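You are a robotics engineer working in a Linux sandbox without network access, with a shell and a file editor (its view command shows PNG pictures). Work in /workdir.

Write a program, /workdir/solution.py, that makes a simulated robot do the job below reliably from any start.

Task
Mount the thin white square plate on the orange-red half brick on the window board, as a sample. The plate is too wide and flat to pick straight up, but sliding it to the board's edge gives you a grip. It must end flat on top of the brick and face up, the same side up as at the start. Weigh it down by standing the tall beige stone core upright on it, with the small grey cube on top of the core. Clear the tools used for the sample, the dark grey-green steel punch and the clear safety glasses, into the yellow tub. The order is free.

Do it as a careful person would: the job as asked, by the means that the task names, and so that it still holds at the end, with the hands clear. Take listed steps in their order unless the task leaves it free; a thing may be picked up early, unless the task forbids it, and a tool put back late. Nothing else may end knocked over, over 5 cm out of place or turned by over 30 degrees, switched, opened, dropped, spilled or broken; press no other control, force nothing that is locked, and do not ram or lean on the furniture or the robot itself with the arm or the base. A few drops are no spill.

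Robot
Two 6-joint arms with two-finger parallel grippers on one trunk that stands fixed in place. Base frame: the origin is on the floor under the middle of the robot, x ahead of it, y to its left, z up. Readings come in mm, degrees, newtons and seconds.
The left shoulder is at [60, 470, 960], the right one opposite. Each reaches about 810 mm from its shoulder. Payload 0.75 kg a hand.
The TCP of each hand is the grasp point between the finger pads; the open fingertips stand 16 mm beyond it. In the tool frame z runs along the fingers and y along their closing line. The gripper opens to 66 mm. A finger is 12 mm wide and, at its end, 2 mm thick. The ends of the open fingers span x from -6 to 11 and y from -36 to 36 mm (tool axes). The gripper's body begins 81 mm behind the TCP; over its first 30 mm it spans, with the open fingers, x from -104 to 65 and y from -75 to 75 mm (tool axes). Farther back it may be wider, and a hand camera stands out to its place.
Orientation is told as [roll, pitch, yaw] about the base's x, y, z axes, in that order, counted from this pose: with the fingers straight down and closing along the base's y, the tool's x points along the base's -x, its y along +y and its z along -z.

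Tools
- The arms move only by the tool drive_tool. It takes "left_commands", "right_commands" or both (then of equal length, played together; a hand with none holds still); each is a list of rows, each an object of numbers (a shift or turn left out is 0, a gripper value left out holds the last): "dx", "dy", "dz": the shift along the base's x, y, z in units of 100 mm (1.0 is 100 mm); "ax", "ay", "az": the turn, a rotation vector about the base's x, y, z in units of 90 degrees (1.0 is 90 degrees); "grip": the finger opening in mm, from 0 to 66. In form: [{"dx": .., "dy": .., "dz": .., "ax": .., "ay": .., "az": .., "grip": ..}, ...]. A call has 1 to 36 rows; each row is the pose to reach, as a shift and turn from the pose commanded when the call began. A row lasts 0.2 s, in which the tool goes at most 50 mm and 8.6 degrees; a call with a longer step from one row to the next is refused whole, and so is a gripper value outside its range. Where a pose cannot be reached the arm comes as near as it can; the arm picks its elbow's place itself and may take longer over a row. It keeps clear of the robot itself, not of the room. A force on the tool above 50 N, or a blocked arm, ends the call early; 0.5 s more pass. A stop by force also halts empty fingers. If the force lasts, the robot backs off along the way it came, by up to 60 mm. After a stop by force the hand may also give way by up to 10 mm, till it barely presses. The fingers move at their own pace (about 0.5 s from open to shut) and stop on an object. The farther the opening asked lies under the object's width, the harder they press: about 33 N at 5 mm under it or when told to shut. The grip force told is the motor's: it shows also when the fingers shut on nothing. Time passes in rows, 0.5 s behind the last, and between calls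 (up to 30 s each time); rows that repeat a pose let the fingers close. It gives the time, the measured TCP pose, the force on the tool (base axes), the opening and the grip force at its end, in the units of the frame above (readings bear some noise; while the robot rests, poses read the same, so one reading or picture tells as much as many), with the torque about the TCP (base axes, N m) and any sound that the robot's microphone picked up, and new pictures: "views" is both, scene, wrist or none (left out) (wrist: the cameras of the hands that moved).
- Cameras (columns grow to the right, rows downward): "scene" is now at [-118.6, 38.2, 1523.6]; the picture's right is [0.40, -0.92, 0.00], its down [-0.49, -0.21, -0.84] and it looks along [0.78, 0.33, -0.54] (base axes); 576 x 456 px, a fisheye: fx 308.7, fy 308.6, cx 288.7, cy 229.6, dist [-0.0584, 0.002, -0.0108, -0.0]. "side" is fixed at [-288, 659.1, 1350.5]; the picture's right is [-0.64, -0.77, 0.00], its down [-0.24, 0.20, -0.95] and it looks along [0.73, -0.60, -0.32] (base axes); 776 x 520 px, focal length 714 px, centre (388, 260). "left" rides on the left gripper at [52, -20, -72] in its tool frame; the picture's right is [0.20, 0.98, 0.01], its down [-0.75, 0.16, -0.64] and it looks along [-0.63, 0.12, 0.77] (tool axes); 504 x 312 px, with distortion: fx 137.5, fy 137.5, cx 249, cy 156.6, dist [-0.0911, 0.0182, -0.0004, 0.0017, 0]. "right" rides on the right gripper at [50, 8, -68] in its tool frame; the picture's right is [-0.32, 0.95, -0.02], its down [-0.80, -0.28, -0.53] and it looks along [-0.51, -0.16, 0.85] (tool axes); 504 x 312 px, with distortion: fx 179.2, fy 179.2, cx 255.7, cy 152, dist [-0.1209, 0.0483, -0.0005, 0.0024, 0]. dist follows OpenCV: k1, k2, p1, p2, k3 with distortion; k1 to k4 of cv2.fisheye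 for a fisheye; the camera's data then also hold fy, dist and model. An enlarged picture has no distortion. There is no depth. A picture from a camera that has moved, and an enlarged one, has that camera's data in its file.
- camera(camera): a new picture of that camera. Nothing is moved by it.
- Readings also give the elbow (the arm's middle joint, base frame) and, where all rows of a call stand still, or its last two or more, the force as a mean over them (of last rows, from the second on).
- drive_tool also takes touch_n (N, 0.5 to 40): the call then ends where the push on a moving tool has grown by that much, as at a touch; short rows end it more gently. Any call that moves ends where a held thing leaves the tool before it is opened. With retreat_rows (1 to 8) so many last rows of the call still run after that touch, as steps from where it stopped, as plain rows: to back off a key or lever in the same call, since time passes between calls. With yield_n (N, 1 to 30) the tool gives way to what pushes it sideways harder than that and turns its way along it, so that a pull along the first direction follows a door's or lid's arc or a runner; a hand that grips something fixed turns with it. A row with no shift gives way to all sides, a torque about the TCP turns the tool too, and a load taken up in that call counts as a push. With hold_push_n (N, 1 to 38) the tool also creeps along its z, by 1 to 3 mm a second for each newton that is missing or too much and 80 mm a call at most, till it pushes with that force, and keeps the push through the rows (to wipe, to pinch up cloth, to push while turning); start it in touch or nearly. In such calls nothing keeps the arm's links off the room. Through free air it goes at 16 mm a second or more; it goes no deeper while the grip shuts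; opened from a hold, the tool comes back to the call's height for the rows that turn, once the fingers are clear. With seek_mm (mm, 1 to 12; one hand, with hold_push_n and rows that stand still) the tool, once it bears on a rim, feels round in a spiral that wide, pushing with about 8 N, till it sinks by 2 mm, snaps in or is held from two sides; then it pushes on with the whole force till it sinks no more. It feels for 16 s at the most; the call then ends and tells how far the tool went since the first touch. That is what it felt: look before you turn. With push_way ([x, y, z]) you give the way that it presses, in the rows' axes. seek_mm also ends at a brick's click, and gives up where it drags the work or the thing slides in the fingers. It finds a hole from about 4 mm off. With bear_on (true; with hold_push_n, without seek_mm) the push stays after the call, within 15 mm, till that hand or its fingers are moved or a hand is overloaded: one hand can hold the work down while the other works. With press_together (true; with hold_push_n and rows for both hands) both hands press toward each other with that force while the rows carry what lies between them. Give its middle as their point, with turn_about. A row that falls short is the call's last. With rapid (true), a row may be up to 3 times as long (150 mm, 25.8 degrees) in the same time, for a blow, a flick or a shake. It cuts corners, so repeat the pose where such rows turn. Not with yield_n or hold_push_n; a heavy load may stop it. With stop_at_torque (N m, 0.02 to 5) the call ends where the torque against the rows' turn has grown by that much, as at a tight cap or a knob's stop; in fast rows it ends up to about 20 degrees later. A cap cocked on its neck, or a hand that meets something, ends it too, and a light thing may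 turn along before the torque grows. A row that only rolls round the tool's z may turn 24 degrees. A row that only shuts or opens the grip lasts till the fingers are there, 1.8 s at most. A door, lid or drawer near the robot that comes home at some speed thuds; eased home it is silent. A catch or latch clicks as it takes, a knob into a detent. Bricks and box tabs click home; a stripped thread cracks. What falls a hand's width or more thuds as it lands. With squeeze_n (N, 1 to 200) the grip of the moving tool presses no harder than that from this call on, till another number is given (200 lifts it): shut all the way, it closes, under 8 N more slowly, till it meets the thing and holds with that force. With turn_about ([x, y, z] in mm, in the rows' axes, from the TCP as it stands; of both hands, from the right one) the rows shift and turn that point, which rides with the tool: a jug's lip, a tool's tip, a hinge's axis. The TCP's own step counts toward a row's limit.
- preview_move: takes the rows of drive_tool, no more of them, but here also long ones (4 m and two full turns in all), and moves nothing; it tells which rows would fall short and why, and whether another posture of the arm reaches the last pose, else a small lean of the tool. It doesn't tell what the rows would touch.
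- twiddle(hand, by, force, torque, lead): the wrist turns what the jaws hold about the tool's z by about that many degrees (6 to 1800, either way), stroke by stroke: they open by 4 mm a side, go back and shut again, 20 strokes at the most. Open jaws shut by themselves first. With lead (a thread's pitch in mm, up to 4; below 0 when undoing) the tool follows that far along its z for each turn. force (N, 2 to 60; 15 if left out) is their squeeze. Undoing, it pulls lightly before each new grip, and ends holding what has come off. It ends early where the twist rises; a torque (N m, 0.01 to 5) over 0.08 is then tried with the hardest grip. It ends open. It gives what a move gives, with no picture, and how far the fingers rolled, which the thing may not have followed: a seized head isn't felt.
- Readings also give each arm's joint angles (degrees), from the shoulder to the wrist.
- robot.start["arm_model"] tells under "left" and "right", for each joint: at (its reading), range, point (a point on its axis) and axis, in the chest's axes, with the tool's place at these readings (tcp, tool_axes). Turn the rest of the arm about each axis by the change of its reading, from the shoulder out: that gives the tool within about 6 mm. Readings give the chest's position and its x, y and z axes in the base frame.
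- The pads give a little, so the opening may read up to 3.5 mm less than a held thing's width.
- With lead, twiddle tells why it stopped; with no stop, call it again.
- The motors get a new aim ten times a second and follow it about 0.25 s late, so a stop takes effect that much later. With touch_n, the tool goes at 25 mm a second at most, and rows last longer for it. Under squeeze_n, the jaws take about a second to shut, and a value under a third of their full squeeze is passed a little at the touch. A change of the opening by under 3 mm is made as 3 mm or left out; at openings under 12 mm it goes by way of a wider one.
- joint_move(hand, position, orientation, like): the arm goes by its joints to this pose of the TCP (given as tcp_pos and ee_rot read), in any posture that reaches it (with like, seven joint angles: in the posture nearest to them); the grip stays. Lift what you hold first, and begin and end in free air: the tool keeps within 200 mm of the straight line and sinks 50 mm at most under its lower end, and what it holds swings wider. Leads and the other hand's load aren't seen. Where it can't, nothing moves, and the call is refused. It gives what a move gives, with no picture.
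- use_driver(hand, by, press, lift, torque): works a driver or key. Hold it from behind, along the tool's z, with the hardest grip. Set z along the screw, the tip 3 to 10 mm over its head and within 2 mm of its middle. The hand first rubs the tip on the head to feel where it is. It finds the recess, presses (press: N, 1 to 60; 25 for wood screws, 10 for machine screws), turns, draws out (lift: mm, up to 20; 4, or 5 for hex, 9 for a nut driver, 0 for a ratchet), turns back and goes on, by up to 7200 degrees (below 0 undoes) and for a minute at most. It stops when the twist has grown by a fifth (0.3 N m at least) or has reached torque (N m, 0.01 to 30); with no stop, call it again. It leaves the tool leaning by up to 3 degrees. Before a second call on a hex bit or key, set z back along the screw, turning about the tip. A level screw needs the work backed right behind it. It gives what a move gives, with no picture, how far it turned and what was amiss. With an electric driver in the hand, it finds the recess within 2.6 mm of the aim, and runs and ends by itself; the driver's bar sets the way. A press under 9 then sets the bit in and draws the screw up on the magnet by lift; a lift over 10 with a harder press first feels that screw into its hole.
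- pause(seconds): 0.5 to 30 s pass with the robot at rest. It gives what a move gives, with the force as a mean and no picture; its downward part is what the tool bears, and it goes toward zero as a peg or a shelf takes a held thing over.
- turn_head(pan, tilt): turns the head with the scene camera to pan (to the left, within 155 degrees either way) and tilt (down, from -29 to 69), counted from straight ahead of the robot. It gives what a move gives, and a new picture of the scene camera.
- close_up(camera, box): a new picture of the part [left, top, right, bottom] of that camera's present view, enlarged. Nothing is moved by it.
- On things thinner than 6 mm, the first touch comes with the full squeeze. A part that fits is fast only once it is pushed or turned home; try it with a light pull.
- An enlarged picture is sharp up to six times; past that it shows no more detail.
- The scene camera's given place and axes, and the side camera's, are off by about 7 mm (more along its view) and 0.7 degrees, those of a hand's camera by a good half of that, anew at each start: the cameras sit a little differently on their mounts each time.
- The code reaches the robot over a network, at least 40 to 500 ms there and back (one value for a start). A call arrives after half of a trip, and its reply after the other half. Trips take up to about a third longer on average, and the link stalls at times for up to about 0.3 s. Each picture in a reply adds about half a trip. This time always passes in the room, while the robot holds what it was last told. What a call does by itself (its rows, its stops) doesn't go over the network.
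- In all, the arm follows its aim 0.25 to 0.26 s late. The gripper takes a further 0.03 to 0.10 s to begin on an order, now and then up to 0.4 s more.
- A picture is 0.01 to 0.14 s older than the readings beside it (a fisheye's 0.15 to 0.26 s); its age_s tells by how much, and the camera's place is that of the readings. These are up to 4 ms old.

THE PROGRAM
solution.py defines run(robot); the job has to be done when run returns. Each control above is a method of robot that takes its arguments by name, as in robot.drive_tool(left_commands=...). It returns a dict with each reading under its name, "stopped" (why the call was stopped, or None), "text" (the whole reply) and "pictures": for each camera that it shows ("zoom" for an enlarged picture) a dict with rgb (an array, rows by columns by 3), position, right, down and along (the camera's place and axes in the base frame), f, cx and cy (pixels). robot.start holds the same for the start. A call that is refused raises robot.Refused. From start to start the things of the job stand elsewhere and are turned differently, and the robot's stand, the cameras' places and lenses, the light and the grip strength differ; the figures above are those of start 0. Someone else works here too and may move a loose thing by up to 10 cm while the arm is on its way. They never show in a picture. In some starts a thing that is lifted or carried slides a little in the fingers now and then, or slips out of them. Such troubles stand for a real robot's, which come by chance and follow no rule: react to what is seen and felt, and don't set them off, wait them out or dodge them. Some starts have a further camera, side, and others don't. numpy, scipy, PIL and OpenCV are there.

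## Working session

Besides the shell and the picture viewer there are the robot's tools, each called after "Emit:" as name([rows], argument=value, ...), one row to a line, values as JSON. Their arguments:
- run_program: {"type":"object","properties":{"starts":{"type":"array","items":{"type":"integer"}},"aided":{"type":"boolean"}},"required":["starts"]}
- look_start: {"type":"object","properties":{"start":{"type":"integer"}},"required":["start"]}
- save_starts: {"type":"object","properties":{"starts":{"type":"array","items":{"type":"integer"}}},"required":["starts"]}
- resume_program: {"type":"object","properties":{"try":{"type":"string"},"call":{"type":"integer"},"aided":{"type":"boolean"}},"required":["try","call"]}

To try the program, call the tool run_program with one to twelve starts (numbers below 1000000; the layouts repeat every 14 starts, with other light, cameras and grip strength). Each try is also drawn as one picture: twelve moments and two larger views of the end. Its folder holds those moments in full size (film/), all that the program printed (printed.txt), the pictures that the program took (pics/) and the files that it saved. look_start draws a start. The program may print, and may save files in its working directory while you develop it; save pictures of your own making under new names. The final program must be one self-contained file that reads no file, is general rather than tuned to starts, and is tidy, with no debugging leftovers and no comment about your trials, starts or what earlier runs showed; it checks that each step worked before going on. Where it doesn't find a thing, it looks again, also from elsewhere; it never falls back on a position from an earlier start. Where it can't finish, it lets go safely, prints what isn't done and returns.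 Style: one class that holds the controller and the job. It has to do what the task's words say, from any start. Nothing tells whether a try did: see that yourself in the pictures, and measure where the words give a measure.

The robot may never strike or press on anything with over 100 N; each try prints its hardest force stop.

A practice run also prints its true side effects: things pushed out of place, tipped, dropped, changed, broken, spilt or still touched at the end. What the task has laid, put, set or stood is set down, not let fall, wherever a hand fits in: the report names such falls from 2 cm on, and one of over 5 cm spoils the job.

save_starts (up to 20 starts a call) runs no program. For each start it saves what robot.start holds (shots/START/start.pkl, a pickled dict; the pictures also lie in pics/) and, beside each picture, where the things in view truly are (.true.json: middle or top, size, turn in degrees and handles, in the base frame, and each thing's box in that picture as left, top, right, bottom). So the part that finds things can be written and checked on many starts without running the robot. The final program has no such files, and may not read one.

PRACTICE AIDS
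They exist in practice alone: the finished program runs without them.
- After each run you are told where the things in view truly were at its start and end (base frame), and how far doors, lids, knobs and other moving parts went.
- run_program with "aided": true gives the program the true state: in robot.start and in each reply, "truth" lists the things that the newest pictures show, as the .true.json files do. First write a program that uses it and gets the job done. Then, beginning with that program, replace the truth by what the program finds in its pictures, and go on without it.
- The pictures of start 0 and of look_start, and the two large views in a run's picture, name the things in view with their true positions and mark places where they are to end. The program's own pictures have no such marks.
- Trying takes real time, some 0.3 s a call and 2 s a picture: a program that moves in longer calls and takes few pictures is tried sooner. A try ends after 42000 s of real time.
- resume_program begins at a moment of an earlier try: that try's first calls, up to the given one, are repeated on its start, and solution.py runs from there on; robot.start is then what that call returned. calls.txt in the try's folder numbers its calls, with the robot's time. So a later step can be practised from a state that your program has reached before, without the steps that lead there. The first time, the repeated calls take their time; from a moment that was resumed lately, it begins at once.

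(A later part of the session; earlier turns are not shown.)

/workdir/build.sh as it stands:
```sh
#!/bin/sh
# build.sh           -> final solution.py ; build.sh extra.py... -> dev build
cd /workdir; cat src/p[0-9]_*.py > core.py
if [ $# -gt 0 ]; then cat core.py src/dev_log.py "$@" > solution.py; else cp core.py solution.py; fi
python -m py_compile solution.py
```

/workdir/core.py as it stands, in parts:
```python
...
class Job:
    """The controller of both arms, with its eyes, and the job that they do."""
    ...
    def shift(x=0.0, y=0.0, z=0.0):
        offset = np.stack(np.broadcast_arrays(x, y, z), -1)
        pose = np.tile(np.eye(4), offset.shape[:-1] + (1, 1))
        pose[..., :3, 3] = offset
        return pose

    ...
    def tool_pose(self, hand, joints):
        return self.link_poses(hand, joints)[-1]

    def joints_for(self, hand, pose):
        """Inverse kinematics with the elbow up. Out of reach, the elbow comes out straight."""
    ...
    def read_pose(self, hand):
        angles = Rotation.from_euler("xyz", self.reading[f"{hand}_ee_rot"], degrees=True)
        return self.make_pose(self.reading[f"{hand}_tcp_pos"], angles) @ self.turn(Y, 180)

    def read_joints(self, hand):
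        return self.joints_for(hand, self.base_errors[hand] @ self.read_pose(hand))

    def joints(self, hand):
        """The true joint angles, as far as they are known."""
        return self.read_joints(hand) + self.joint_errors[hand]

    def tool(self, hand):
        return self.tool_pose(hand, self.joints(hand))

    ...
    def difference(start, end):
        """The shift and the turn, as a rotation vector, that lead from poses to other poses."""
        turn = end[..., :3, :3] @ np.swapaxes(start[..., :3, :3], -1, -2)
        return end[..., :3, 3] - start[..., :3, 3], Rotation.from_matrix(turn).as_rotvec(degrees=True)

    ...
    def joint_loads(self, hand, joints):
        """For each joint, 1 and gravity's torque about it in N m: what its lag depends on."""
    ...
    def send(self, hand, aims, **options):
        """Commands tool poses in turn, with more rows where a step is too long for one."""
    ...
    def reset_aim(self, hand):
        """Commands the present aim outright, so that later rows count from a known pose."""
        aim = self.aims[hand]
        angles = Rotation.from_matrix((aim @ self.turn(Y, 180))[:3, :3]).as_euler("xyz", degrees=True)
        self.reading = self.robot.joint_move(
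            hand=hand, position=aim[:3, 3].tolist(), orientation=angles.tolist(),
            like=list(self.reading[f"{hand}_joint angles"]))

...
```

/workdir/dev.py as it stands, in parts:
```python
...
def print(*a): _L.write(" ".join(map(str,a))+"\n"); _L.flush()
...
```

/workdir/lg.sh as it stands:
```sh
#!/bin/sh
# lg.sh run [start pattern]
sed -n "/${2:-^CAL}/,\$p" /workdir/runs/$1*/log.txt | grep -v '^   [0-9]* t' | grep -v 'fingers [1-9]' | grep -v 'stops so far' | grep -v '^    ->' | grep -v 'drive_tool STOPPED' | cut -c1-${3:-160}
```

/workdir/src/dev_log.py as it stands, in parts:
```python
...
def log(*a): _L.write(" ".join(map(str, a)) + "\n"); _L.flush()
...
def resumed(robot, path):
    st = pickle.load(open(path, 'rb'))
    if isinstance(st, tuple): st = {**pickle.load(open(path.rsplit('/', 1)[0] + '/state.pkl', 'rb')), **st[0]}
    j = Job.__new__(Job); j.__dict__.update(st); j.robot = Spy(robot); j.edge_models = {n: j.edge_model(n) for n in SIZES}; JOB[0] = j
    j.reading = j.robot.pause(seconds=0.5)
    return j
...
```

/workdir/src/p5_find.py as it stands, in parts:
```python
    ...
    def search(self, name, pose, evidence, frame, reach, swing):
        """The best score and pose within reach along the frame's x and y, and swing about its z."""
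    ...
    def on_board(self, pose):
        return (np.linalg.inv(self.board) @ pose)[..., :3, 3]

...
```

```bash
cd /workdir && ./lg.sh 019_start18 'ADVANCE plate' 190 | sed 's/the right arm was stopped: stopped in//' | cut -c1-170 | head -64
```

```text
ADVANCE plate cpu111
DRAG [ -86.8    0.8 -100.8    0.3]
 look pla[114 338   4]e[-1 -2  1] s:0.59 l:0.62
 FEEL b-14 l24 [119.2 338.9  26.5]
  felt at [ 1.7 -1.8  1.2]
 last plate s:0.45 l:0.49
  ~ truth 192 plate moved [-98.   2.   0.] tilt 0
SURVEY 198 cpu154 tub[163 655  65]e[-2 -3  1]0.60 bri[ 47 213  31]e[-3 -1  1]0.68 pla[ 16 335   4]e[-2 -1  1]0.73 cor[162 242  72]e[-4 -1  1]0.57 cub[211 523  20]e[-2 -3 
ADVANCE plate cpu154
PICK plate right b38 l79
 look pla[ 16 335   4]e[-2 -1  1] s:0.73 r:0.69
 last plate s:0.55 r:0.58
  ~ truth 214 plate moved [3. 2. 9.] tilt 9
   214 fingers 0 -> 8.4 force 30.9
PUT plate brick
 refit pla[ 23 209  97]e[-1 -1 -1] moved [-0.3 -0.   1.6] [-0.   0.6 -0. ] s:0.71 r:0.50 tilt 1
 look bri[ 47 213  31]e[-3 -1  1] s:0.39 r:0.44
 FEEL b6 l90 [-25.4 200.2  66.6]
  felt at [ 0.3  1.5 -1.5]
 last brick s:0.40 r:0.41
SURVEY 239 cpu208 tub[163 655  65]e[-2 -3  1]0.60 bri[ 46 213  31]e[-3 -1  1]0.42 pla[ 22 211  66]e[-1 -1  1]0.78 cor[162 242  72]e[-4 -1  1]0.57 cub[211 523  20]e[-2 -3 
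ADVANCE core cpu208
DRAG [24.7  0.6]
 look pla[ 22 211  66]e[-1 -1  1] s:0.76 r:0.62
 FEEL b0 l0 [ 36.6 211.9  87. ]
  felt at [ 0.6  1.2 -1. ]
 last plate s:0.57 r:0.50
  ~ truth 257 plate moved [27. -1.  0.] tilt 0
SURVEY 265 cpu234 tub[163 655  65]e[-2 -3  1]0.60 bri[ 46 213  31]e[-3 -1  1]0.33 pla[ 49 212  66]e[-2 -1  1]0.77 cor[162 242  72]e[-4 -1  1]0.54 cub[211 523  20]e[-2 -3 
ADVANCE core cpu235
PICK core right b30 l30
 look cor[162 242  72]e[-4 -1  1] s:0.51 r:0.53
 last core s:0.44 r:0.46
   280 fingers 0 -> 55.2 force 30.9
PUT core plate
!! SETBACK in put  row 4 (right hand): the force on the tool passed its limit at 50 N (the readings are from after the stop); the commanded pose is now t
   284 fingers 0 -> 55.2 force 31.2
PUT core plate
!! SETBACK in put  row 5 (right hand): the force on the tool passed its limit at 50 N (the readings are from after the stop); the commanded pose is now t
   286 fingers 0 -> 55.2 force 30.9
PUT core plate
  ~ truth 288 plate moved [ 78.   2. -27.] tilt 45
!! SETBACK in put  row 5 (right hand): the force on the tool passed its limit at 50 N (the readings are from after the stop); the commanded pose is now t
  ~ truth 289 plate moved [ 18.  -2. -35.] tilt 0
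   289 fingers 0 -> 54.8 force 29.9
PUT core board
 refit cor[ 70 391 105]e[ 0 -1  1] moved [-0.3  0.   1.9] [ 0.   1.3 -0. ] s:0.47 r:0.55 tilt 1
 FEEL b60 l31 [ 69.8 389.5 117.1]
!! SETBACK in feel  row 3 (right hand): the force on the tool passed its limit at 50 N (the readings are from after the stop); the commanded pose is now 
   297 fingers 0 -> 54.8 force 30.0
PUT core board
!! SETBACK in put  row 5 (right hand): the force on the tool passed its limit at 50 N (the readings are from after the stop); the commanded pose is now t
   299 fingers 0 -> 54.8 force 30.1
 FEEL b61 l29 [ 69.1 394.3 126.2]
!! SETBACK in feel  row 4 (right hand): the force on the tool passed its limit at 50 N (the readings are from after the stop); the commanded pose is now 
SURVEY 311 cpu270 tub[163 655  65]e[-2 -3  1]0.60 bri[ 46 213  31]e[-2 -1  1]0.44 pla[144 213   4]e[-3 -2  1]0.44 cor[ 67 391  72]e[ 1 -1  1]0.61 cub[212 524  20]e[-2 -2 
ADVANCE plate cpu270
DRAG [  42.3   97.3 -121.7  100.5]
!! SETBACK in drag_plate no hand gets at the plate
SURVEY 314 cpu292 tub[163 655  65]e[-2 -3  1]0.60 bri[ 45 213  31]e[-3 -1  1]0.69 pla[144 213   4]e[-3 -2  1]0.49 cor[ 67 391  72]e[ 1 -1  1]0.61 cub[212 524  20]e[-2 -2 
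ADVANCE plate cpu292
DRAG [  42.3   97.3 -121.7  100.5]
!! SETBACK in drag_plate no hand gets at the plate
SURVEY 317 cpu314 tub[163 655  65]e[-2 -3  1]0.61 bri[ 46 213  31]e[-3 -1  1]0.70 pla[144 213   4]e[-3 -2  1]0.49 cor[ 67 391  72]e[ 1 -1  1]0.61 cub[212 524  20]e[-2 -2 
```

```bash
cd /workdir && for s in 14 15 17 18 19 20; do echo "== $s"; awk '/PICK core/{print} /fingers 0 -> 5[2-6]/{f=1} /fingers 66/{f=0} f&&/^   [0-9]* t/{print} f&&/STOPPED/{print substr($0,1,90)}' runs/019_start$s/log.txt | sed 's/ w 5.*//; s/drive_tool STOPPED stopped//' | head -22; done
```

```text
== 14
PICK core right b10 l50
   242 t596 r* to [222.6 206.7 154. ] err [  1.8   1.5 -13.8] rot 1.1 q [ 48  38  58 -38  49  54] F [  7   8 -20]
  # 243  in row 3 (right hand): the force on the tool passed its
  # 245  in row 8 (right hand): the arm was blocked; the command
  # 247  in row 8 (right hand): the arm was blocked; the command
   249 t608 r to [172.4 309.2 161.2] err [ 4.9 -1.2  3.9] rot 1.2 q [ 56  44  42 -32  55  43] F [-19 -32 -15]
  # 250  in row 4 (right hand): the force on the tool passed its
  # 252  in row 6 (right hand): the force on the tool passed its
   254 t615 r* to [152.1 335.  158. ] err [ 3.3  1.4 11. ] rot 1.3 q [ 58  44  40 -28  55  38] F [-20 -33 -16]
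   255 t616 r* to [152.1 335.  158. ] err [ 3.6 -0.2 -6.6] rot 0.6 q [ 58  44  43 -29  53  40] F [10 17  1]
   256 t617 r* to [152.1 335.  158. ] err [ 1.9  0.  -7.1] rot 0.4 q [ 59  44  43 -29  54  40] F [ -9 -16 -14]
  # 257  in row 3 (right hand): the force on the tool passed its
PICK core left b-10 l70
   280 t674 l* to [140.8 325.7 150.5] err [ -0.3   1.2 -13.5] rot 1.9 q [ 60  25  93 -86  46 106] F [  0  -3 -18]
   281 t676 l to [140.8 325.7 220.5] err [  0.9   1.9 -15. ] rot 2.0 q [ 60  20  86 -75  48  91] F [  0  -2 -18]
   282 t679 l to [ 50.2 233.5 212.6] err [2.  1.2 5.5] rot 0.6 q [ 70  25  78 -74  46  87] F [-4 18 -1]
   287 t686 l to [ 48.5 233.9 247.6] err [-0.5 -0.2 -9.5] rot 1.2 q [ 71  24  77 -76  48  87] F [  2  -3 -16]
   292 t693 l* to [ 48.2 234.1 236.6] err [-0.4 -3.  -6.9] rot 0.5 q [ 71  24  79 -80  47  92] F [ 0 -4 -1]
   293 t694 l* to [ 48.2 234.1 236.6] err [-0.2 -3.2 -8.3] rot 1.0 q [ 71  24  79 -80  47  92] F [ 1 -8 -4]
   294 t694 l* to [ 48.2 234.1 236.6] err [-0.2 -2.4 -9.9] rot 1.7 q [ 71  24  79 -80  47  90] F [ 2 -9 -5]
   295 t696 l* to [ 48.2 234.1 225.6] err [ 0.2 -0.3 -4.8] rot 1.3 q [ 71  24  80 -81  46  93] F [  3 -10  -3]
   296 t697 l* to [ 48.2 234.1 222.3] err [ 0.4  0.1 -3.1] rot 1.1 q [ 71  24  80 -81  46  93] F [  3 -12  -2]
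== 15
PICK core right b30 l30
   243 t581 r* to [163.2 242.5 155.6] err [ 2.4  2.6 -6.2] rot 0.3 q [41 31 59 -7 61 13] F [  3   3 -18]
  # 244  in row 6 (right hand): the arm was blocked; the command
  # 246  in row 7 (right hand): the arm was blocked; the command
  # 248  in row 4 (right hand): the force on the tool passed its
   250 t594 r to [104.6 314.6 190.5] err [ 5.5  2.  12.5] rot 2.0 q [51 39 35 -9 78 17] F [-21 -28 -21]
   251 t596 r to [ 71.3 391.6 144.9] err [ 1.6 -0.3  8.5] rot 1.1 q [55 46 31 -3 72  6] F [-19 -30 -16]
  # 256  in row 4 (right hand): the force on the tool passed its
  # 258  in row 5 (right hand): the force on the tool passed its
   260 t607 r* to [ 68.  396.9 156.5] err [-2.9  3.6  2.5] rot 0.7 q [56 48 28 -3 73  6] F [-20 -32 -18]
   261 t608 r* to [ 68.  396.9 156.5] err [-2.6  3.8 -0.7] rot 0.8 q [56 48 28 -3 73  6] F [ 6 12  2]
   262 t609 r* to [ 68.  396.9 156.5] err [ 0.1  1.6 -9.6] rot 0.5 q [56 48 30 -3 72  5] F [ 4  7 -4]
  # 263  in row 4 (right hand): the force on the tool passed its
PICK core right b30 l80
  # 289  in row 9 (right hand): the arm was blocked; the command
  # 291  in row 6 (right hand): the force on the tool passed its
  # 293  in row 6 (right hand): the force on the tool passed its
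   295 t684 r to [ 68.8 419.1 137.8] err [-2.7  5.1  0.9] rot 1.1 q [  66   38   76 -106   37  117] F [-10 -23  -4]
   300 t691 r* to [ 67.2 418.1 124. ] err [-4.8  0.8 -5.9] rot 0.9 q [  66   38   78 -105   37  117] F [0 2 0]
   301 t692 r* to [ 67.2 418.1 124. ] err [-1.6 -1.1 -8.1] rot 1.5 q [  66   38   78 -105   36  116] F [-3 -7 -4]
   302 t693 r* to [ 67.2 418.1 113. ] err [-2.2  1.5 -0.5] rot 1.9 q [  66   39   78 -106   35  117] F [ -6 -11  -1]
   303 t694 r* to [ 67.2 418.1 113. ] err [-0.9  1.  -1.6] rot 2.0 q [  66   39   78 -106   35  117] F [-4 -6 -1]
== 17
PICK core right b0 l40
   249 t931 r* to [193.3 210.4 155.1] err [-0.3  0.6 -7.2] rot 0.8 q [ 55  17  81 -37  61  68] F [  2   1 -18]
   250 t934 r to [152.3 204.3 218.1] err [ 0.5  2.  -7.4] rot 0.7 q [ 58   9  81 -34  66  59] F [  4   2 -17]
   251 t936 r to [ 38.7 196.1 218.1] err [-0.3  0.3 -3.3] rot 0.5 q [ 73  -3  96 -38  69  69] F [ 8 19 -2]
   256 t947 r* to [ 37.4 195.8 204.7] err [-0.7  1.  -0.4] rot 0.3 q [ 74  -4  99 -39  67  71] F [ 6 16 -2]
   257 t948 r* to [ 37.4 195.8 193.7] err [-0.2  0.3 -3.2] rot 0.3 q [ 74  -3 101 -40  66  73] F [1 1 1]
   258 t950 r* to [ 37.4 195.8 191.2] err [-0.2  0.6 -1.8] rot 0.3 q [ 73  -3 101 -40  65  73] F [-2  1  1]
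   259 t951 r* to [ 37.4 195.8 188.7] err [ 0.2  0.8 -0.4] rot 0.3 q [ 73  -3 101 -40  65  74] F [0 2 3]
   260 t952 r* to [ 37.4 195.8 186.2] err [1.2 1.2 1.9] rot 0.6 q [ 74  -3 102 -41  65  74] F [0 6 9]
   261 t954 r* to [ 37.4 195.8 183.7] err [2.1 1.4 4.7] rot 0.9 q [ 73  -3 102 -41  64  74] F [ 0  8 11]
== 18
PICK core right b30 l30
   281 t706 r* to [166.5 241.8 155.6] err [ 1.7 -0.2 -4.3] rot 0.3 q [43 28 61 -8 62 16] F [  0   0 -17]
   282 t708 r to [166.5 241.8 185.6] err [ 2.1  0.5 -7.2] rot 0.6 q [43 29 54 -7 68 14] F [-22 -21 -18]
  # 283  in row 4 (right hand): the force on the tool passed its
  # 285  in row 5 (right hand): the force on the tool passed its
   287 t718 r to [154.2 237.6 194. ] err [ 2.5  0.6 14.2] rot 2.0 q [45 30 46 -9 78 19] F [-22 -22 -22]
  # 288  in row 5 (right hand): the force on the tool passed its
   290 t723 r to [106.7 314.1 196.3] err [ 2.7 -1.1  7.6] rot 0.9 q [51 36 37 -4 79  9] F [-20 -25 -19]
   291 t725 r to [ 70.9 391.5 145.6] err [ 0.2 -0.3  3.9] rot 0.8 q [56 45 32  3 73 -4] F [-20 -31 -19]
  # 296  in row 3 (right hand): the force on the tool passed its
  # 298  in row 5 (right hand): the force on the tool passed its
   300 t740 r* to [ 69.1 394.3 137.2] err [-1.5  2.   5.6] rot 0.7 q [57 47 29  2 74 -3] F [-20 -31 -18]
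   301 t741 r* to [ 69.1 394.3 137.2] err [-0.8  2.6 -7.7] rot 0.2 q [57 47 31  2 73 -3] F [12 18  2]
   302 t742 r* to [ 69.1 394.3 137.2] err [-1.9  1.3 -3.3] rot 0.2 q [57 47 30  2 73 -3] F [-16 -22 -17]
  # 303  in row 4 (right hand): the force on the tool passed its
== 19
PICK core right b0 l30
   254 t718 r* to [161.7 219.  155.6] err [-0.7 -1.4 -4.9] rot 0.3 q [ 53  13  86 -26  65  61] F [  0   2 -17]
   255 t721 r to [161.7 219.  185.6] err [ 0.5 -0.3 -3.3] rot 0.4 q [ 53  12  80 -25  70  58] F [  1   1 -16]
   256 t722 r to [156.9 223.1 216. ] err [-0.3  0.  -2.6] rot 0.4 q [ 52  10  78 -22  71  47] F [  1   3 -16]
   257 t724 r to [ 72.1 230.3 216.4] err [ 0.3  1.2 -0.5] rot 0.1 q [ 61   0  91 -22  69  48] F [10 16 -1]
   262 t734 r* to [ 68.9 229.4 205.1] err [-0.1  0.1  0.2] rot 0.4 q [ 62  -1  94 -23  66  50] F [11 17 -1]
   263 t736 r* to [ 68.9 229.4 194.1] err [ 0.1  1.5 -3.2] rot 0.4 q [ 62  -1  96 -24  64  51] F [ 2 -2 -2]
   264 t737 r* to [ 68.9 229.4 191.6] err [-0.3  1.1 -1.9] rot 0.6 q [ 62  -1  96 -24  64  51] F [1 2 0]
   265 t738 r* to [ 68.9 229.4 189.1] err [-0.4  0.9 -1.8] rot 0.5 q [ 62  -1  97 -24  63  51] F [2 5 4]
   266 t739 r* to [ 68.9 229.4 186.6] err [0.8 1.6 0.4] rot 0.2 q [ 62  -1  97 -24  63  52] F [4 7 8]
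   267 t740 r* to [ 68.9 229.4 184.1] err [1.8 2.  2.7] rot 0.4 q [ 62  -1  97 -25  62  52] F [ 4  8 12]
   268 t742 r* to [ 68.9 229.4 181.6] err [1.9 1.8 5.2] rot 0.8 q [ 62  -1  98 -25  62  52] F [ 4 11 13]
== 20
PICK core right b10 l50
   396 t1166 r* to [219.1 256.9 154. ] err [  2.4   1.3 -17.2] rot 1.8 q [ 57  32  67 -44  53  65] F [  8  13 -19]
  # 397  in row 3 (right hand): the force on the tool passed its
  # 399  in row 8 (right hand): the arm was blocked; the command
  # 401  in row 10 (right hand): the arm was blocked; the comman
   403 t1180 r to [ 99.9 390.  143.8] err [ 2.1 -1.4  5.1] rot 1.2 q [ 72  34  63 -43  49  61] F [ -8 -25 -11]
   408 t1188 r* to [ 99.5 389.9 133.3] err [ 2.2 -1.1  0.4] rot 0.8 q [ 72  35  64 -43  49  62] F [-1  1  0]
   409 t1190 r* to [ 99.5 389.9 122.3] err [ 1.8 -2.1  0.1] rot 0.9 q [ 72  35  66 -44  47  64] F [0 2 1]
   410 t1191 r* to [ 99.5 389.9 122.3] err [ 0.5 -1.1 -2.6] rot 0.6 q [ 72  35  65 -44  47  64] F [-2 -6 -3]
   411 t1192 r* to [ 99.5 389.9 118.8] err [ 0.1 -0.8 -2.3] rot 0.4 q [ 72  36  66 -44  47  64] F [ -4 -16  -6]
   412 t1193 r* to [ 99.5 389.9 115.3] err [ 0.6 -0.4 -0.2] rot 0.6 q [ 72  36  65 -44  47  64] F [-2 -9 -4]
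   413 t1194 r* to [ 99.5 389.9 111.8] err [0.8 0.1 2.6] rot 1.0 q [ 72  36  66 -45  47  65] F [0 1 0]
   414 t1195 r* to [ 99.5 389.9 108.4] err [0.8 1.1 5.7] rot 1.2 q [ 72  36  66 -46  46  65] F [3 7 5]
PICK core left b10 l70
   458 t1348 l* to [103.2 392.6 150.5] err [  0.9   3.3 -11.8] rot 2.1 q [ 75  20  99 -74  77 115] F [  1  -1 -17]
   459 t1351 l to [ 94.7 303.2 210.1] err [-2.8 -1.1 -6.1] rot 0.7 q [ 77  21  85 -74  65  98] F [-4 19 -9]
   460 t1353 l to [ 86.2 213.9 209.6] err [ 0.8  1.1 -3.5] rot 0.5 q [ 75  28  73 -73  50  87] F [ -7  22 -10]
   465 t1361 l* to [ 89.2 212.2 200.1] err [-0.2  1.3 -2.3] rot 0.8 q [ 75  28  74 -73  49  89] F [-1 -2  0]
   466 t1363 l* to [ 89.2 212.2 189.1] err [ 0.4  0.5 -1.2] rot 0.8 q [ 75  29  75 -75  48  91] F [ 0 -1 -1]
   467 t1364 l* to [ 89.2 212.2 185.7] err [0.1 0.3 0.2] rot 0.8 q [ 75  29  75 -75  48  91] F [-2 -1  0]
   468 t1365 l* to [ 89.2 212.2 182.3] err [0.5 0.2 0.1] rot 0.8 q [ 75  29  75 -75  48  92] F [-2 -1  0]
   469 t1366 l* to [ 89.2 212.2 178.9] err [0.8 0.3 1.4] rot 0.7 q [ 75  30  75 -76  48  93] F [-1 -3  1]
```

```bash
cd /workdir && ls runs/019_start14/*.pkl | tr '\n' ' ' && cat > x1.py <<'EOF'
def jac(j,h,q):
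    T=j.tool_pose(h,q); J=[]
    for i in range(6):
        d=np.zeros(6); d[i]=0.01; a,b=j.difference(T,j.tool_pose(h,q+d)); J.append(np.r_[a/1000/np.radians(.01), b/.01])
    return np.array(J)
def step(j,h,qc,rows=3,tag=''):
    q0=j.joints_for(h,j.base_errors[h]@j.aims[h]); st=''
    try: j.send(h,np.linalg.inv(j.base_errors[h])@j.tool_pose(h,np.linspace(q0,qc,rows+1)[1:]))
    except Job.Setback as e: st=str(e)[27:95]
    q=j.read_joints(h); F=np.array(j.reading[h+'_contact_force']); tau=jac(j,h,q)@np.r_[F,j.reading[h+'_moment']]
    log(tag,'q',q[1:3],'lag',(q-qc)[1:3],'F',F.round(),'tau',tau,'z %.0f'%j.on_board(j.tool(h))[2],st)
    return st
def run(robot):
    j=resumed(robot,'/workdir/runs/019_start14/d240_last_core.pkl'); h='right'
    j.aims[h]=j.shift(z=13)@j.read_pose(h); j.reset_aim(h)
    qc=j.joints_for(h,j.base_errors[h]@j.aims[h]); step(j,h,qc,1)
    for i in range(12):
        qc[1]-=0.6
        if step(j,h,qc,2,'sh up'): qc=j.read_joints(h)
    for i in range(8):
        qc[2]+=0.5
        if step(j,h,qc,2,'el dn'): qc=j.read_joints(h)
    for i in range(8):
        qc[1]+=0.6
        if step(j,h,qc,2,'sh dn'): qc=j.read_joints(h)
    for i in range(6):
        qc[2]-=0.6
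        if step(j,h,qc,2,'el up'): qc=j.read_joints(h)
EOF
./build.sh x1.py
```

```text
runs/019_start14/d057_survey.pkl runs/019_start14/d063_re_punch.pkl runs/019_start14/d069_last_punch.pkl runs/019_start14/d080_held.pkl runs/019_start14/d080_re_tub.pkl runs/019_start14/d092_last_tub.pkl runs/019_start14/d100_survey.pkl runs/019_start14/d106_re_glasses.pkl runs/019_start14/d112_last_glasses.pkl runs/019_start14/d120_held.pkl runs/019_start14/d120_re_tub.pkl runs/019_start14/d132_last_tub.pkl runs/019_start14/d140_survey.pkl runs/019_start14/d147_re_plate.pkl runs/019_start14/d155_last_plate.pkl runs/019_start14/d163_survey.pkl runs/019_start14/d170_re_plate.pkl runs/019_start14/d176_last_plate.pkl runs/019_start14/d184_held.pkl runs/019_start14/d184_re_brick.pkl runs/019_start14/d193_last_brick.pkl runs/019_start14/d202_survey.pkl runs/019_start14/d209_re_plate.pkl runs/019_start14/d217_last_plate.pkl runs/019_start14/d226_survey.pkl runs/019_start14/d234_re_core.pkl runs/019_start14/d240_last_core.pkl runs/019_start14/d265_survey.pkl runs/019_start14/d272_re_core.pkl runs/019_start14/d278_last_core.pkl runs/019_start14/d286_held.pkl runs/019_start14/d286_re_plate.pkl runs/019_start14/d291_held.pkl runs/019_start14/d291_re_plate.pkl runs/019_start14/d301_last_plate.pkl runs/019_start14/d309_survey.pkl runs/019_start14/d316_re_cube.pkl runs/019_start14/d323_last_cube.pkl runs/019_start14/d331_held.pkl runs/019_start14/d331_re_core.pkl runs/019_start14/d339_last_core.pkl runs/019_start14/d346_survey.pkl runs/019_start14/state.pkl 
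```

Emit:
resume_program(try="019_start14", call=242, aided=true)

```text
start 14: the program ran to its end; ended at 632 s after 37 calls; force stops 1, the hardest at 50 N; side effects: core sample is still touched; picture: runs/020_start14/film.png
truly, at the start (base frame, mm): safety glasses middle [344.0, 154.0, 880.0], turned 96.0 degrees; rinsing tub middle [445.0, 423.0, 926.0], turned 28.0 degrees; masonry punch middle [404.0, 220.0, 871.0], turned -83.0 degrees; blank face plate middle [518.0, 65.0, 865.0], turned -113.0 degrees; half brick middle [387.0, -49.0, 892.0], turned 11.0 degrees; stone core middle [559.0, -54.0, 933.0], turned 47.0 degrees; cement mortar cube middle [481.0, 289.0, 881.0], turned 73.0 degrees; yellow card middle [314.0, 513.0, 862.0], its own corners [[286.0, 537.0, 861.0], [293.0, 483.0, 861.0], [342.0, 489.0, 861.0], [336.0, 543.0, 861.0]], 100% lying open
truly, at the end (base frame, mm): safety glasses middle [439.0, 421.0, 967.0], turned 50.0 degrees; rinsing tub middle [445.0, 421.0, 926.0], turned 26.0 degrees; masonry punch middle [448.0, 426.0, 934.0], turned 48.0 degrees; blank face plate middle [386.0, -45.0, 927.0], turned -137.0 degrees; half brick middle [388.0, -49.0, 892.0], turned 11.0 degrees; stone core middle [554.0, -57.0, 937.0], turned 47.0 degrees; cement mortar cube middle [481.0, 289.0, 881.0], turned 73.0 degrees; scrap of red barrier tape middle [489.0, -156.0, 866.0], its own corners [[408.0, -160.0, 861.0], [427.0, -208.0, 865.0], [569.0, -153.0, 863.0], [552.0, -106.0, 861.0]], 81% lying open; laser level head middle [389.0, 657.0, 1016.0], turned to 0.0 degrees (shut 0.0, open 360.0); yellow card middle [314.0, 513.0, 862.0], its own corners [[286.0, 537.0, 861.0], [293.0, 483.0, 861.0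], [342.0, 489.0, 861.0], [336.0, 543.0, 861.0]], 100% lying open; laser level power button middle [317.0, 666.0, 903.0], slid to -0.0 (shut 0.0, open 3.0); laser level middle [384.0, 657.0, 981.0], turned -97.0 degrees; offcut of red cord middle [323.0, 763.0, 866.0]
truly, parts that move: laser level head turns from 0 (shut) to 360 (open) degrees: 0 at the start, 0 to 0 on the way, 0 at the end; laser level power button slides from 0 (shut) to 3 (open) mm: -0 at the start, -0 to -0 on the way, -0 at the end; front window right casement turns from 0 (shut) to 75 (open) degrees: 0 at the start, 0 to 0 on the way, 0 at the end; front window left casement turns from 0 (shut) to 75 (open) degrees: 0 at the start, 0 to 0 on the way, 0 at the end
```

```bash
cd /workdir && cut -c1-190 runs/020_start14/log.txt
```

```text
  ~ truth 2 core moved [-4. -1. -9.] tilt 3
  ~ truth 3 core moved [ 0. -1. -3.] tilt 4
 q [38.8 56.9] lag [1.3 1.3] F [-20. -24. -11.] tau [-3.3  5.9  9.5  1.1  5.8 -0. ] z 129 
sh up q [38.8 56.7] lag [1.9 1. ] F [-13. -17. -11.] tau [-2.6  5.9  7.6  1.   4.1  0. ] z 129 
sh up q [38.8 56.6] lag [2.5 0.9] F [-2. -4. -9.] tau [-1.1  5.3  4.1  0.9  1.2  0.1] z 130 
sh up q [38.7 56.8] lag [3.  1.1] F [ -9. -12. -16.] tau [-1.6  9.4  8.6  1.4  3.4 -0.1] z 130 
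sh up q [38.8 56.7] lag [3.7 1. ] F [14. 18. -6.] tau [ 2.9  4.9 -1.   0.5 -2.9  0. ] z 130 
sh up q [38.8 56.7] lag [4.3 1. ] F [  2.   2. -15.] tau [ 0.3  9.4  5.4  1.2  0.4 -0.1] z 130 
sh up q [38.8 56.7] lag [4.9 1. ] F [  9.  11. -15.] tau [ 1.9  9.9  3.6  1.1 -1.3 -0.1] z 130 
sh up q [38.8 56.7] lag [5.5 1.1] F [ 17.  19. -14.] tau [ 2.3 10.   1.6  1.2 -2.9  0.1] z 130 
sh up q [38.8 56.6] lag [6.1 0.9] F [ 19.  22. -16.] tau [ 3.4 11.1  1.7  1.3 -3.7 -0.1] z 130 
sh up q [38.8 56.7] lag [6.7 1. ] F [ 26.  32. -15.] tau [ 5.  11.4 -0.2  1.2 -5.3 -0. ] z 130 
sh up q [38.8 56.6] lag [7.3 0.9] F [ 17.  18. -21.] tau [ 2.2 14.1  4.2  1.7 -2.7  0. ] z 130 
  # 14 stopped in row 2 (right hand): the force on the tool passed its limit at 50 N (the readings are from after the stop); the commanded pose is now the measured one
sh up q [38.7 56.7] lag [7.8 1. ] F [-1. -1. -2.] tau [ 0.2  1.   0.7  0.  -0.1 -0.1] z 131 stopped in row 2 (right hand): the force on the tool passed its limi
sh up q [38.8 56.5] lag [ 0.7 -0.2] F [ -9. -10.  -8.] tau [-1.1  4.1  5.1  0.7  2.6 -0.1] z 130 
  ~ truth 16 core moved [-2. -2. -5.] tilt 4
el dn q [38.7 57.3] lag [0.7 0.1] F [ 5.  8. -1.] tau [ 1.8  1.3 -0.9  0.3 -1.3  0.1] z 125 
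  ~ truth 17 core moved [-1. -1. -3.] tilt 5
el dn q [38.8 57.6] lag [ 0.7 -0. ] F [ 6.  7. -2.] tau [ 0.7  1.8 -0.6  0.1 -1.3 -0. ] z 122 
  ~ truth 18 core moved [-1. -1. -4.] tilt 5
el dn q [38.7 58.2] lag [0.7 0. ] F [-2. -1. -6.] tau [ 0.3  3.3  2.3  0.4  0.3 -0.1] z 119 
  ~ truth 19 core moved [-1. -1. -2.] tilt 5
el dn q [38.7 58.7] lag [0.6 0. ] F [ 9. 14.  3.] tau [ 2.5 -1.3 -3.8 -0.3 -2.7  0. ] z 116 
el dn q [38.7 58.9] lag [ 0.6 -0.3] F [17. 21.  6.] tau [ 3.1 -2.7 -6.7 -0.5 -4.6  0.1] z 116 
el dn q [38.6 59.1] lag [ 0.5 -0.6] F [12. 15.  3.] tau [ 2.4 -1.7 -4.8 -0.3 -3.7  0.1] z 116 
  ~ truth 22 core moved [-2. -1. -1.] tilt 4
el dn q [38.2 59.9] lag [ 0.1 -0.3] F [17. 22.  6.] tau [ 3.4 -3.6 -7.5 -0.5 -5.1  0.3] z 115 
el dn q [38.  60.1] lag [-0.1 -0.5] F [10. 12.  4.] tau [ 2.2 -3.  -5.2 -0.2 -3.7  0.3] z 115 
sh dn q [38.  60.1] lag [-0.6 -0.6] F [ 6. 10.  7.] tau [ 2.6 -4.6 -5.4 -0.4 -3.1  0.2] z 115 
sh dn q [38.  60.2] lag [-1.3 -0.5] F [-1.  1.  6.] tau [ 1.5 -4.6 -3.2  0.  -1.4  0.3] z 115 
sh dn q [38.  60.2] lag [-1.9 -0.5] F [ 2.  6. 12.] tau [ 2.2 -7.8 -6.1 -0.7 -2.3  0.2] z 115 
sh dn q [38.  60.1] lag [-2.4 -0.6] F [-5. -2. 11.] tau [ 0.8 -7.7 -4.1 -0.6 -0.6  0.2] z 115 
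sh dn q [38.  60.2] lag [-3.1 -0.5] F [-14. -15.  10.] tau [-1.2 -7.4 -1.1 -0.2  1.8  0.4] z 115 
sh dn q [38.  60.2] lag [-3.7 -0.4] F [-8. -5. 15.] tau [  0.8 -10.4  -5.   -0.6  -0.4   0.4] z 115 
sh dn q [38.1 60.1] lag [-4.2 -0.6] F [-9. -6. 20.] tau [  0.8 -13.1  -6.4  -0.9  -0.1   0.4] z 115 
sh dn q [38.2 60. ] lag [-4.7 -0.7] F [-13. -13.  19.] tau [ -0.5 -13.1  -4.9  -0.9   1.    0.3] z 115 
el up q [38.2 60. ] lag [-4.7 -0.1] F [-15. -14.  19.] tau [ -0.9 -12.4  -3.8  -0.8   1.9   0.2] z 115 
el up q [38.7 59.1] lag [-4.2 -0.4] F [-12. -10.  18.] tau [ -0.2 -11.6  -4.3  -1.2   1.2   0. ] z 116 
el up q [39.  58.6] lag [-3.9 -0.3] F [-19. -18.  14.] tau [-0.9 -9.4 -1.  -0.6  2.9 -0.1] z 116 
el up q [39.3 58.2] lag [-3.6 -0.1] F [-18. -18.  13.] tau [-1.  -8.9 -0.9 -0.5  2.9  0.1] z 116 
el up q [39.7 57.5] lag [-3.2 -0.2] F [-18. -19.  10.] tau [-1.4 -7.1  0.3 -0.6  3.3 -0.2] z 116 
el up q [39.9 57.2] lag [-3.   0.1] F [-18. -17.  10.] tau [-1.1 -6.8  0.4 -0.5  3.4 -0.2] z 116 
```

```bash
cd /workdir
python - <<'EOF'
s=open('/workdir/x1.py').read()
s=s[:s.index('def run')].replace("'tau',tau,","'G %.1f'%j.joint_loads(h,j.joints(h))[1,1],").replace("q[1:3],'lag',(q-qc)[1:3]","q[1:5],'lag',(q-qc)[1:5]").replace("    log(tag","    if tag or st: log(tag")
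s+='''
def probe(j,h,qc):
    q0=j.read_joints(h)[1]; qc[1]=q0-2
    for i in range(9):
        qc[1]-=0.7
        if step(j,h,qc,1,''): qc[1]=j.read_joints(h)[1]-2; step(j,h,qc,1,'stuck'); return False
        if j.read_joints(h)[1]<q0-0.3: step(j,h,qc,1,'MOVES'); return True
    qc[1]=q0-2; step(j,h,qc,1,'stuck'); return False
def run(robot):
    j=resumed(robot,'/workdir/runs/019_start14/d240_last_core.pkl'); h='right'; j.held[h]='core',np.eye(4)
    qc=j.read_joints(h)-(0,2.5,1.2,0,1,0); j.aims[h]=np.linalg.inv(j.base_errors[h])@j.tool_pose(h,qc); j.reset_aim(h)
    qc[2]-=14; step(j,h,qc,10,'el')
    q2=qc.copy(); q2[1]-=12; j.aims[h]=np.linalg.inv(j.base_errors[h])@j.tool_pose(h,q2); j.reset_aim(h); log(j.reading['stopped'],j.read_joints(h),j.reading['right_contact_force'])
    qc[1]=j.read_joints(h)[1]-2.5; j.aims[h]=np.linalg.inv(j.base_errors[h])@j.tool_pose(h,qc); j.reset_aim(h)
    for k in range(6):
        qc[4]+=12; qc[3]+=4; qc[2]-=2; step(j,h,qc,8)
        if probe(j,h,qc): break
    for k in range(8):
        qc[1]-=3; qc[2]+=1
        if step(j,h,qc,5,'up'): break
'''
open('/workdir/x2.py','w').write(s)
EOF
./build.sh x2.py
```

```text
(no output)
```

Emit:
resume_program(try="019_start14", call=242)

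```text
start 14: the program ran to its end; ended at 651 s after 48 calls; force stops 5, the hardest at 50 N; side effects: core sample is still touched; picture: runs/021_start14/film.png
truly, at the start (base frame, mm): safety glasses middle [344.0, 154.0, 880.0], turned 96.0 degrees; rinsing tub middle [445.0, 423.0, 926.0], turned 28.0 degrees; masonry punch middle [404.0, 220.0, 871.0], turned -83.0 degrees; blank face plate middle [518.0, 65.0, 865.0], turned -113.0 degrees; half brick middle [387.0, -49.0, 892.0], turned 11.0 degrees; stone core middle [559.0, -54.0, 933.0], turned 47.0 degrees; cement mortar cube middle [481.0, 289.0, 881.0], turned 73.0 degrees; yellow card middle [314.0, 513.0, 862.0], its own corners [[286.0, 537.0, 861.0], [293.0, 483.0, 861.0], [342.0, 489.0, 861.0], [336.0, 543.0, 861.0]], 100% lying open
truly, at the end (base frame, mm): safety glasses middle [439.0, 421.0, 967.0], turned 50.0 degrees; rinsing tub middle [445.0, 421.0, 926.0], turned 26.0 degrees; masonry punch middle [448.0, 426.0, 934.0], turned 48.0 degrees; blank face plate middle [386.0, -45.0, 927.0], turned -137.0 degrees; half brick middle [388.0, -49.0, 892.0], turned 11.0 degrees; stone core middle [366.0, -189.0, 1219.0], turned 28.0 degrees; cement mortar cube middle [481.0, 289.0, 881.0], turned 73.0 degrees; yellow card middle [314.0, 513.0, 862.0], its own corners [[286.0, 537.0, 861.0], [293.0, 483.0, 861.0], [342.0, 489.0, 861.0], [336.0, 543.0, 861.0]], 100% lying open; laser level power button middle [317.0, 666.0, 903.0], slid to -0.0 (shut 0.0, open 3.0); laser level middle [384.0, 657.0, 981.0], turned -97.0 degrees; scrap of red barrier tape middle [489.0, -156.0, 866.0], its own corners [[408.0, -160.0, 861.0], [427.0, -208.0, 865.0], [569.0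, -153.0, 863.0], [552.0, -106.0, 861.0]], 81% lying open; offcut of red cord middle [323.0, 763.0, 866.0]; front window right casement middle [664.0, 88.0, 1443.0], turned to 0.0 degrees (shut 0.0, open 75.0)
truly, parts that move: laser level power button slides from 0 (shut) to 3 (open) mm: -0 at the start, -0 to -0 on the way, -0 at the end; front window right casement turns from 0 (shut) to 75 (open) degrees: 0 at the start, 0 to 0 on the way, 0 at the end
```

```bash
cd /workdir && cut -c1-190 runs/021_start14/log.txt
```

```text
el q [ 37.8  45.1 -37.8  48.6] lag [2.6 2.6 1.4 0.5] F [-24. -17. -18.] G 11.8 z 233 
stopped (right hand): the force on the tool passed its limit at 50 N (the readings are from after the stop); the commanded pose is now the measured one [ 49.9  37.8  45.  -37.8  48.9  53.3] 
  # 11 stopped in row 1 (right hand): the force on the tool passed its limit at 50 N (the readings are from after the stop); the commanded pose is now the measured one
 q [ 37.8  41.8 -34.1  60.1] lag [5.4 1.3 1.1 0.1] F [-0.  2. -0.] G 11.6 z 228 stopped in row 1 (right hand): the force on the tool passed its limi
stuck q [ 37.9  40.  -34.7  60.8] lag [ 2.1 -0.5  0.6  0.7] F [-14. -15. -19.] G 11.6 z 240 
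  # 17 stopped in row 1 (right hand): the force on the tool passed its limit at 50 N (the readings are from after the stop); the commanded pose is now the measured one
 q [ 37.9  37.5 -30.8  72.9] lag [ 4.8 -1.   0.4  0.9] F [ 0.  0. -2.] G 11.3 z 229 stopped in row 1 (right hand): the force on the tool passed its limi
stuck q [ 37.9  38.5 -31.   72.4] lag [ 2.  -0.   0.2  0.3] F [18. 22.  4.] G 11.3 z 223 
  # 24 stopped in row 1 (right hand): the force on the tool passed its limit at 50 N (the readings are from after the stop); the commanded pose is now the measured one
 q [ 37.9  35.4 -27.1  85.1] lag [ 5.5 -1.1  0.2  1. ] F [6. 8. 2.] G 11.0 z 219 stopped in row 1 (right hand): the force on the tool passed its limi
stuck q [ 37.8  35.9 -27.   84.5] lag [ 1.9 -0.6  0.2  0.4] F [17. 20.  4.] G 11.0 z 217 
  # 33 stopped in row 1 (right hand): the force on the tool passed its limit at 50 N (the readings are from after the stop); the commanded pose is now the measured one
 q [ 38.   31.5 -23.5  97.8] lag [ 6.9 -3.  -0.3  1.8] F [ 8. 11.  4.] G 10.7 z 223 stopped in row 1 (right hand): the force on the tool passed its limi
stuck q [ 37.9  33.7 -23.5  96.6] lag [ 1.9 -0.9 -0.2  0.6] F [20. 22.  7.] G 10.7 z 213 
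MOVES q [ 37.2  29.5 -19.6 109.7] lag [ 4.  -3.1 -0.4  1.7] F [  5.   5. -13.] G 10.3 z 230 
up q [ 35.   29.  -19.7 110.5] lag [ 4.8 -4.5 -0.4  2.5] F [15. 16. -2.] G 10.0 z 252 
up q [ 32.3  29.3 -19.8 111. ] lag [ 5.1 -5.2 -0.5  2.9] F [10. 11. -8.] G 9.7 z 274 
up q [ 29.4  30.  -19.7 111.1] lag [ 5.2 -5.5 -0.4  3.1] F [  5.   5. -13.] G 9.4 z 295 
up q [ 26.5  30.4 -19.6 111.1] lag [ 5.3 -6.1 -0.4  3.1] F [ 6.  6. -9.] G 9.1 z 317 
up q [ 23.2  31.9 -19.5 111. ] lag [ 5.  -5.6 -0.3  2.9] F [ 7.  8. -7.] G 8.7 z 337 
up q [ 20.1  33.  -19.7 110.7] lag [ 4.9 -5.5 -0.4  2.7] F [12. 13. -1.] G 8.3 z 356 
up q [ 17.4  32.7 -19.7 111.4] lag [ 5.2 -6.8 -0.4  3.3] F [20. 24. 21.] G 7.9 z 378 
up q [ 14.4  33.7 -20.  111.3] lag [ 5.2 -6.8 -0.7  3.2] F [21. 22. 23.] G 7.5 z 395 
```

```bash
cd /workdir
cat sim.py; grep -A12 'fingers 0 -> 52.1' runs/019_start15/log.txt | grep -v 'stops so' | cut -c1-150; awk '/fingers 0 -> 5[2-6]/{f=1} /fingers 66/{f=0} f&&/^   [0-9]* t/{print}' runs/017_start16/log.txt | head -4 | cut -c1-150
```

```text
"""Offline kinematic test of planner + job logic: python sim.py first last [jitter]"""
from off import *
import builtins,core,traceback
WID={'plate':8,'core':55,'punch':23,'glasses':36,'cube':39}
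class R:
    class Refused(Exception): pass
def desc(j,p): return 'b%.0f/l%.0f'%(j.heading(p[:3,2]),np.degrees(np.arccos(np.clip(-p[2,2],-1,1))))
def wy(*a):
    w=why(*a).rsplit(" ",2); return w[0]+w[1] if int(w[1])<10 else ''
class Fake(Job):
    def read_joints(s,h): return s.goals[h]
    def opening(s,h): return s.w[h]
    def follow(s,h,path,pace): s.goals[h]=path[-1]-s.joint_errors[h]
    def set_fingers(s,h,o,**k): s.w[h]=o or WID[s.cur]
    def reset_aim(s,h): pass
    def learn_lags(s,h): pass
    def board_view(s): return None
    def hand_view(s,h): return None
    def refit_load(s,h,v): n,ih=s.held[h]; s.held[h]=n,s.shift(s.rng.normal()*1.5,0,s.rng.normal()*1.5)@s.turn(Y,s.rng.normal())@ih
    def look_again(s,n,v):
        return False
    def evidence_near(s,*a): pass
    def check_still_there(s,*a): pass
    def confirm(s,n,p,e): return 1,s.shift(*s.rng.normal(size=2)*1.5)@p
    def survey(s):
        for h in SIDES: s.rest(h)
    def feel(s,h,pose,*a):
        s.glide(h,pose); n=s.held[h][0] if h in s.held else 'plate'; q=s.joints(h)
        s.out+=(' z%.0f s%.0f r%.0f'%(s.on_board(pose@s.held[h][1])[2],np.degrees(np.arcsin((pose@s.held[h][1])[2,0])),s.room_on_way_down(n,(pose@s.held[h][1])[None],('board',n),100,-9)[0]) if n in TOOLS else '')+' >%s %s e%.0f'%(desc(s,pose),wy(s,h,pose,GRIPS[n][0] if h in s.held else 28,('board',n,'brick',SUPPORTS.get(n))),q[2])
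    def pick(s,n,h,g):
        s.cur=n; q=s.joints_for(h,g); s.out+=' | %s %s %s %s e%.0f'%(n[:3],h[0],desc(s,g),wy(s,h,g,GRIPS[n][0],('board',n)),q[2]); Job.pick(s,n,h,g)
    def put(s,h,t):
        if t=='board': s.out+=' RELAY'
        Job.put(s,h,t)
    def drag_plate(s,way,bias):
        s.out+=' | drag'; Job.drag_plate(s,way,bias); s.things['plate']=s.shift(*(way[-1]+s.rng.normal(size=2)*2+(2,0)))@s.things['plate']; s.out+=' %s'%np.round(way[-1]).astype(int)
def layouts():
    try: return pickle.load(open('layouts.pkl','rb'))
    except Exception:
        L=[]
        for c in CALS[1:7]+CALS[8:]:
            j,v,views,T=load(c); L.append((c[14:-8],j.board,j.mounts,{n:np.linalg.inv(j.board)@j.shift(0,0,j.board[2,3]+SIZES[n][2]/2-T[n][2,3])@T[n] for n in T}))
        pickle.dump(L,open('layouts.pkl','wb')); return L
def make(k,jit):
    L=layouts(); tag,board,mounts,T=L[k%len(L)]; rng=np.random.default_rng(k)
    j=job(dict(mounts=mounts,joint_errors={h:np.zeros(6) for h in SIDES},held={},nudges=0,trim=np.zeros(3),tub_places={},rng=rng,w={h:66 for h in SIDES},out='',robot=R)); j.__class__=Fake
    j.board=board if not jit else j.shift(rng.normal()*6,rng.normal()*10,rng.uniform(857,874)-865)@j.shift(z=865-L[(k//len(L)+k)%len(L)][1][2,3])@L[(k//len(L)+k)%len(L)][1]
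    j.things={n:j.board@T[n] for n in T}
    def move(n,d,a):
        for _ in range(50):
            r=rng.uniform(*d); p=j.shift(*(j.turn(Z,rng.uniform(0,360))[:2,0]*r))@j.things[n]@j.turn(Z,rng.uniform(-a,a))
            if j.gap(p[None],j.thing_points(n),j.obstacles(('board',n)))[0]>12 and j.on_board(p)[0]>(60 if n=='tub' else 30) and j.on_board(p)[1]>170: j.things[n]=p; return
    if jit:
        for n in T: move(n,(0,12),45 if n in('plate','cube') else 10)
    if jit>1: n=list(T)[rng.integers(7)]; move(n,(30,100),20); j.out+=' moved '+n
    j.goals={h:j.joints_for(h,j.rest_pose(h)) for h in SIDES}
    return tag,j
if __name__=='__main__':
  for k in range(int(sys.argv[1]),int(sys.argv[2])):
    tag,j=make(k,int(sys.argv[3])); t0=time.time()
    def pr(x): j.out+=' !!'+x[9:]
    core.print=pr; core.MOST_TRIES=4
    try: j.work()
    except Exception: print(traceback.format_exc()[-500:]); break
    print(k,'L'+tag,'OK' if all(j.is_done(n) for n in ORDER) else 'FAIL','%.0fs'%(time.time()-t0),j.out[:700],flush=True)
   389 fingers 0 -> 52.1 force 32.9
   390 t893 l* to [ 83.6 415.5 148.2] err [-0.1  0.4 -8.8] rot 1.2 q [ 65  31  87 -88  72 116] F [  0   0 -17] w 52.1
PUT core plate
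   391 t896 l to [103.6 312.9 208.8] err [ 2.9  2.  -9.1] rot 1.0 q [ 64  32  72 -89  50 101] F [-13  22  -9] w 52.1
   392 t898 l to [ 43.6 207.7 209.4] err [-0.1 -0.9 -6.8] rot 0.9 q [ 69  36  66 -89  32  95] F [-10  23  -8] w 52.1
 refit cor[ 43 207 165]e[ 4 -9 -2] moved [ 1.8  0.  -1.3] [0.  0.2 0. ] s:0.35 l:0.43 tilt 1
 look pla[ 44 207  66]e[ 2 -6  0] s:0.43 l:0.35
    -> pla[ 44 207  66]e[ 2 -6  0]
 FEEL b-36 l80 [ 44.8 206.8 180.9]
   264 t589 r to [162.4 207.5 155.6] err [ 0.8  2.4 -0.5] rot 0.5 q [ 46  21  75 -23  63  53] F [  2   1 -17] w 54.8
   265 t591 r to [162.4 207.5 185.6] err [-1.4  1.1  1.4] rot 0.4 q [ 46  20  70 -22  69  50] F [  2   3 -16] w 54.8
   266 t592 r to [148.1 216.3 216.6] err [ 0.6 -0.7  1. ] rot 0.1 q [ 46  18  68 -19  71  42] F [  3   1 -16] w 54.8
   267 t594 r to [ 54.2 218.1 217.7] err [-1.2  0.  -3.7] rot 0.4 q [ 56   6  86 -21  66  46] F [12 18 -1] w 54.8
```

```bash
cd /workdir && cat > t25.py <<'EOF'
import re,glob,numpy as np
R=[]
for f in glob.glob('runs/01[789]*/log.txt'):
    for l in open(f):
        m=re.search(r'q \[(.*?)\] F \[(.*?)\] w ([\d.]+)',l)
        if m: R.append(list(map(float,m[1].split()))+[np.linalg.norm(list(map(float,m[2].split()))),float(m[3])])
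R=np.array(R); core=(R[:,7]>52)&(R[:,7]<56)
for c in (0,1):
    for lo in range(15,120,10):
        s=R[(core==c)&(R[:,2]>=lo)&(R[:,2]<lo+10)]
        if len(s): print(c,lo,len(s),np.percentile(s[:,6],[50,90,100]).round())
EOF
python t25.py
```

```text
0 25 38 [32. 36. 38.]
0 35 56 [31. 36. 39.]
0 45 79 [29. 34. 37.]
0 55 130 [22. 29. 31.]
0 65 166 [20. 25. 26.]
0 75 190 [15. 20. 24.]
0 85 280 [ 9. 18. 22.]
0 95 175 [12. 16. 19.]
0 105 299 [10. 15. 19.]
0 115 95 [10. 15. 17.]
1 25 8 [36. 42. 42.]
1 35 6 [39. 41. 42.]
1 45 2 [37. 38. 38.]
1 55 5 [18. 26. 28.]
1 65 19 [ 7. 25. 27.]
1 75 29 [10. 18. 25.]
1 85 16 [18. 21. 22.]
1 95 14 [11. 17. 21.]
```

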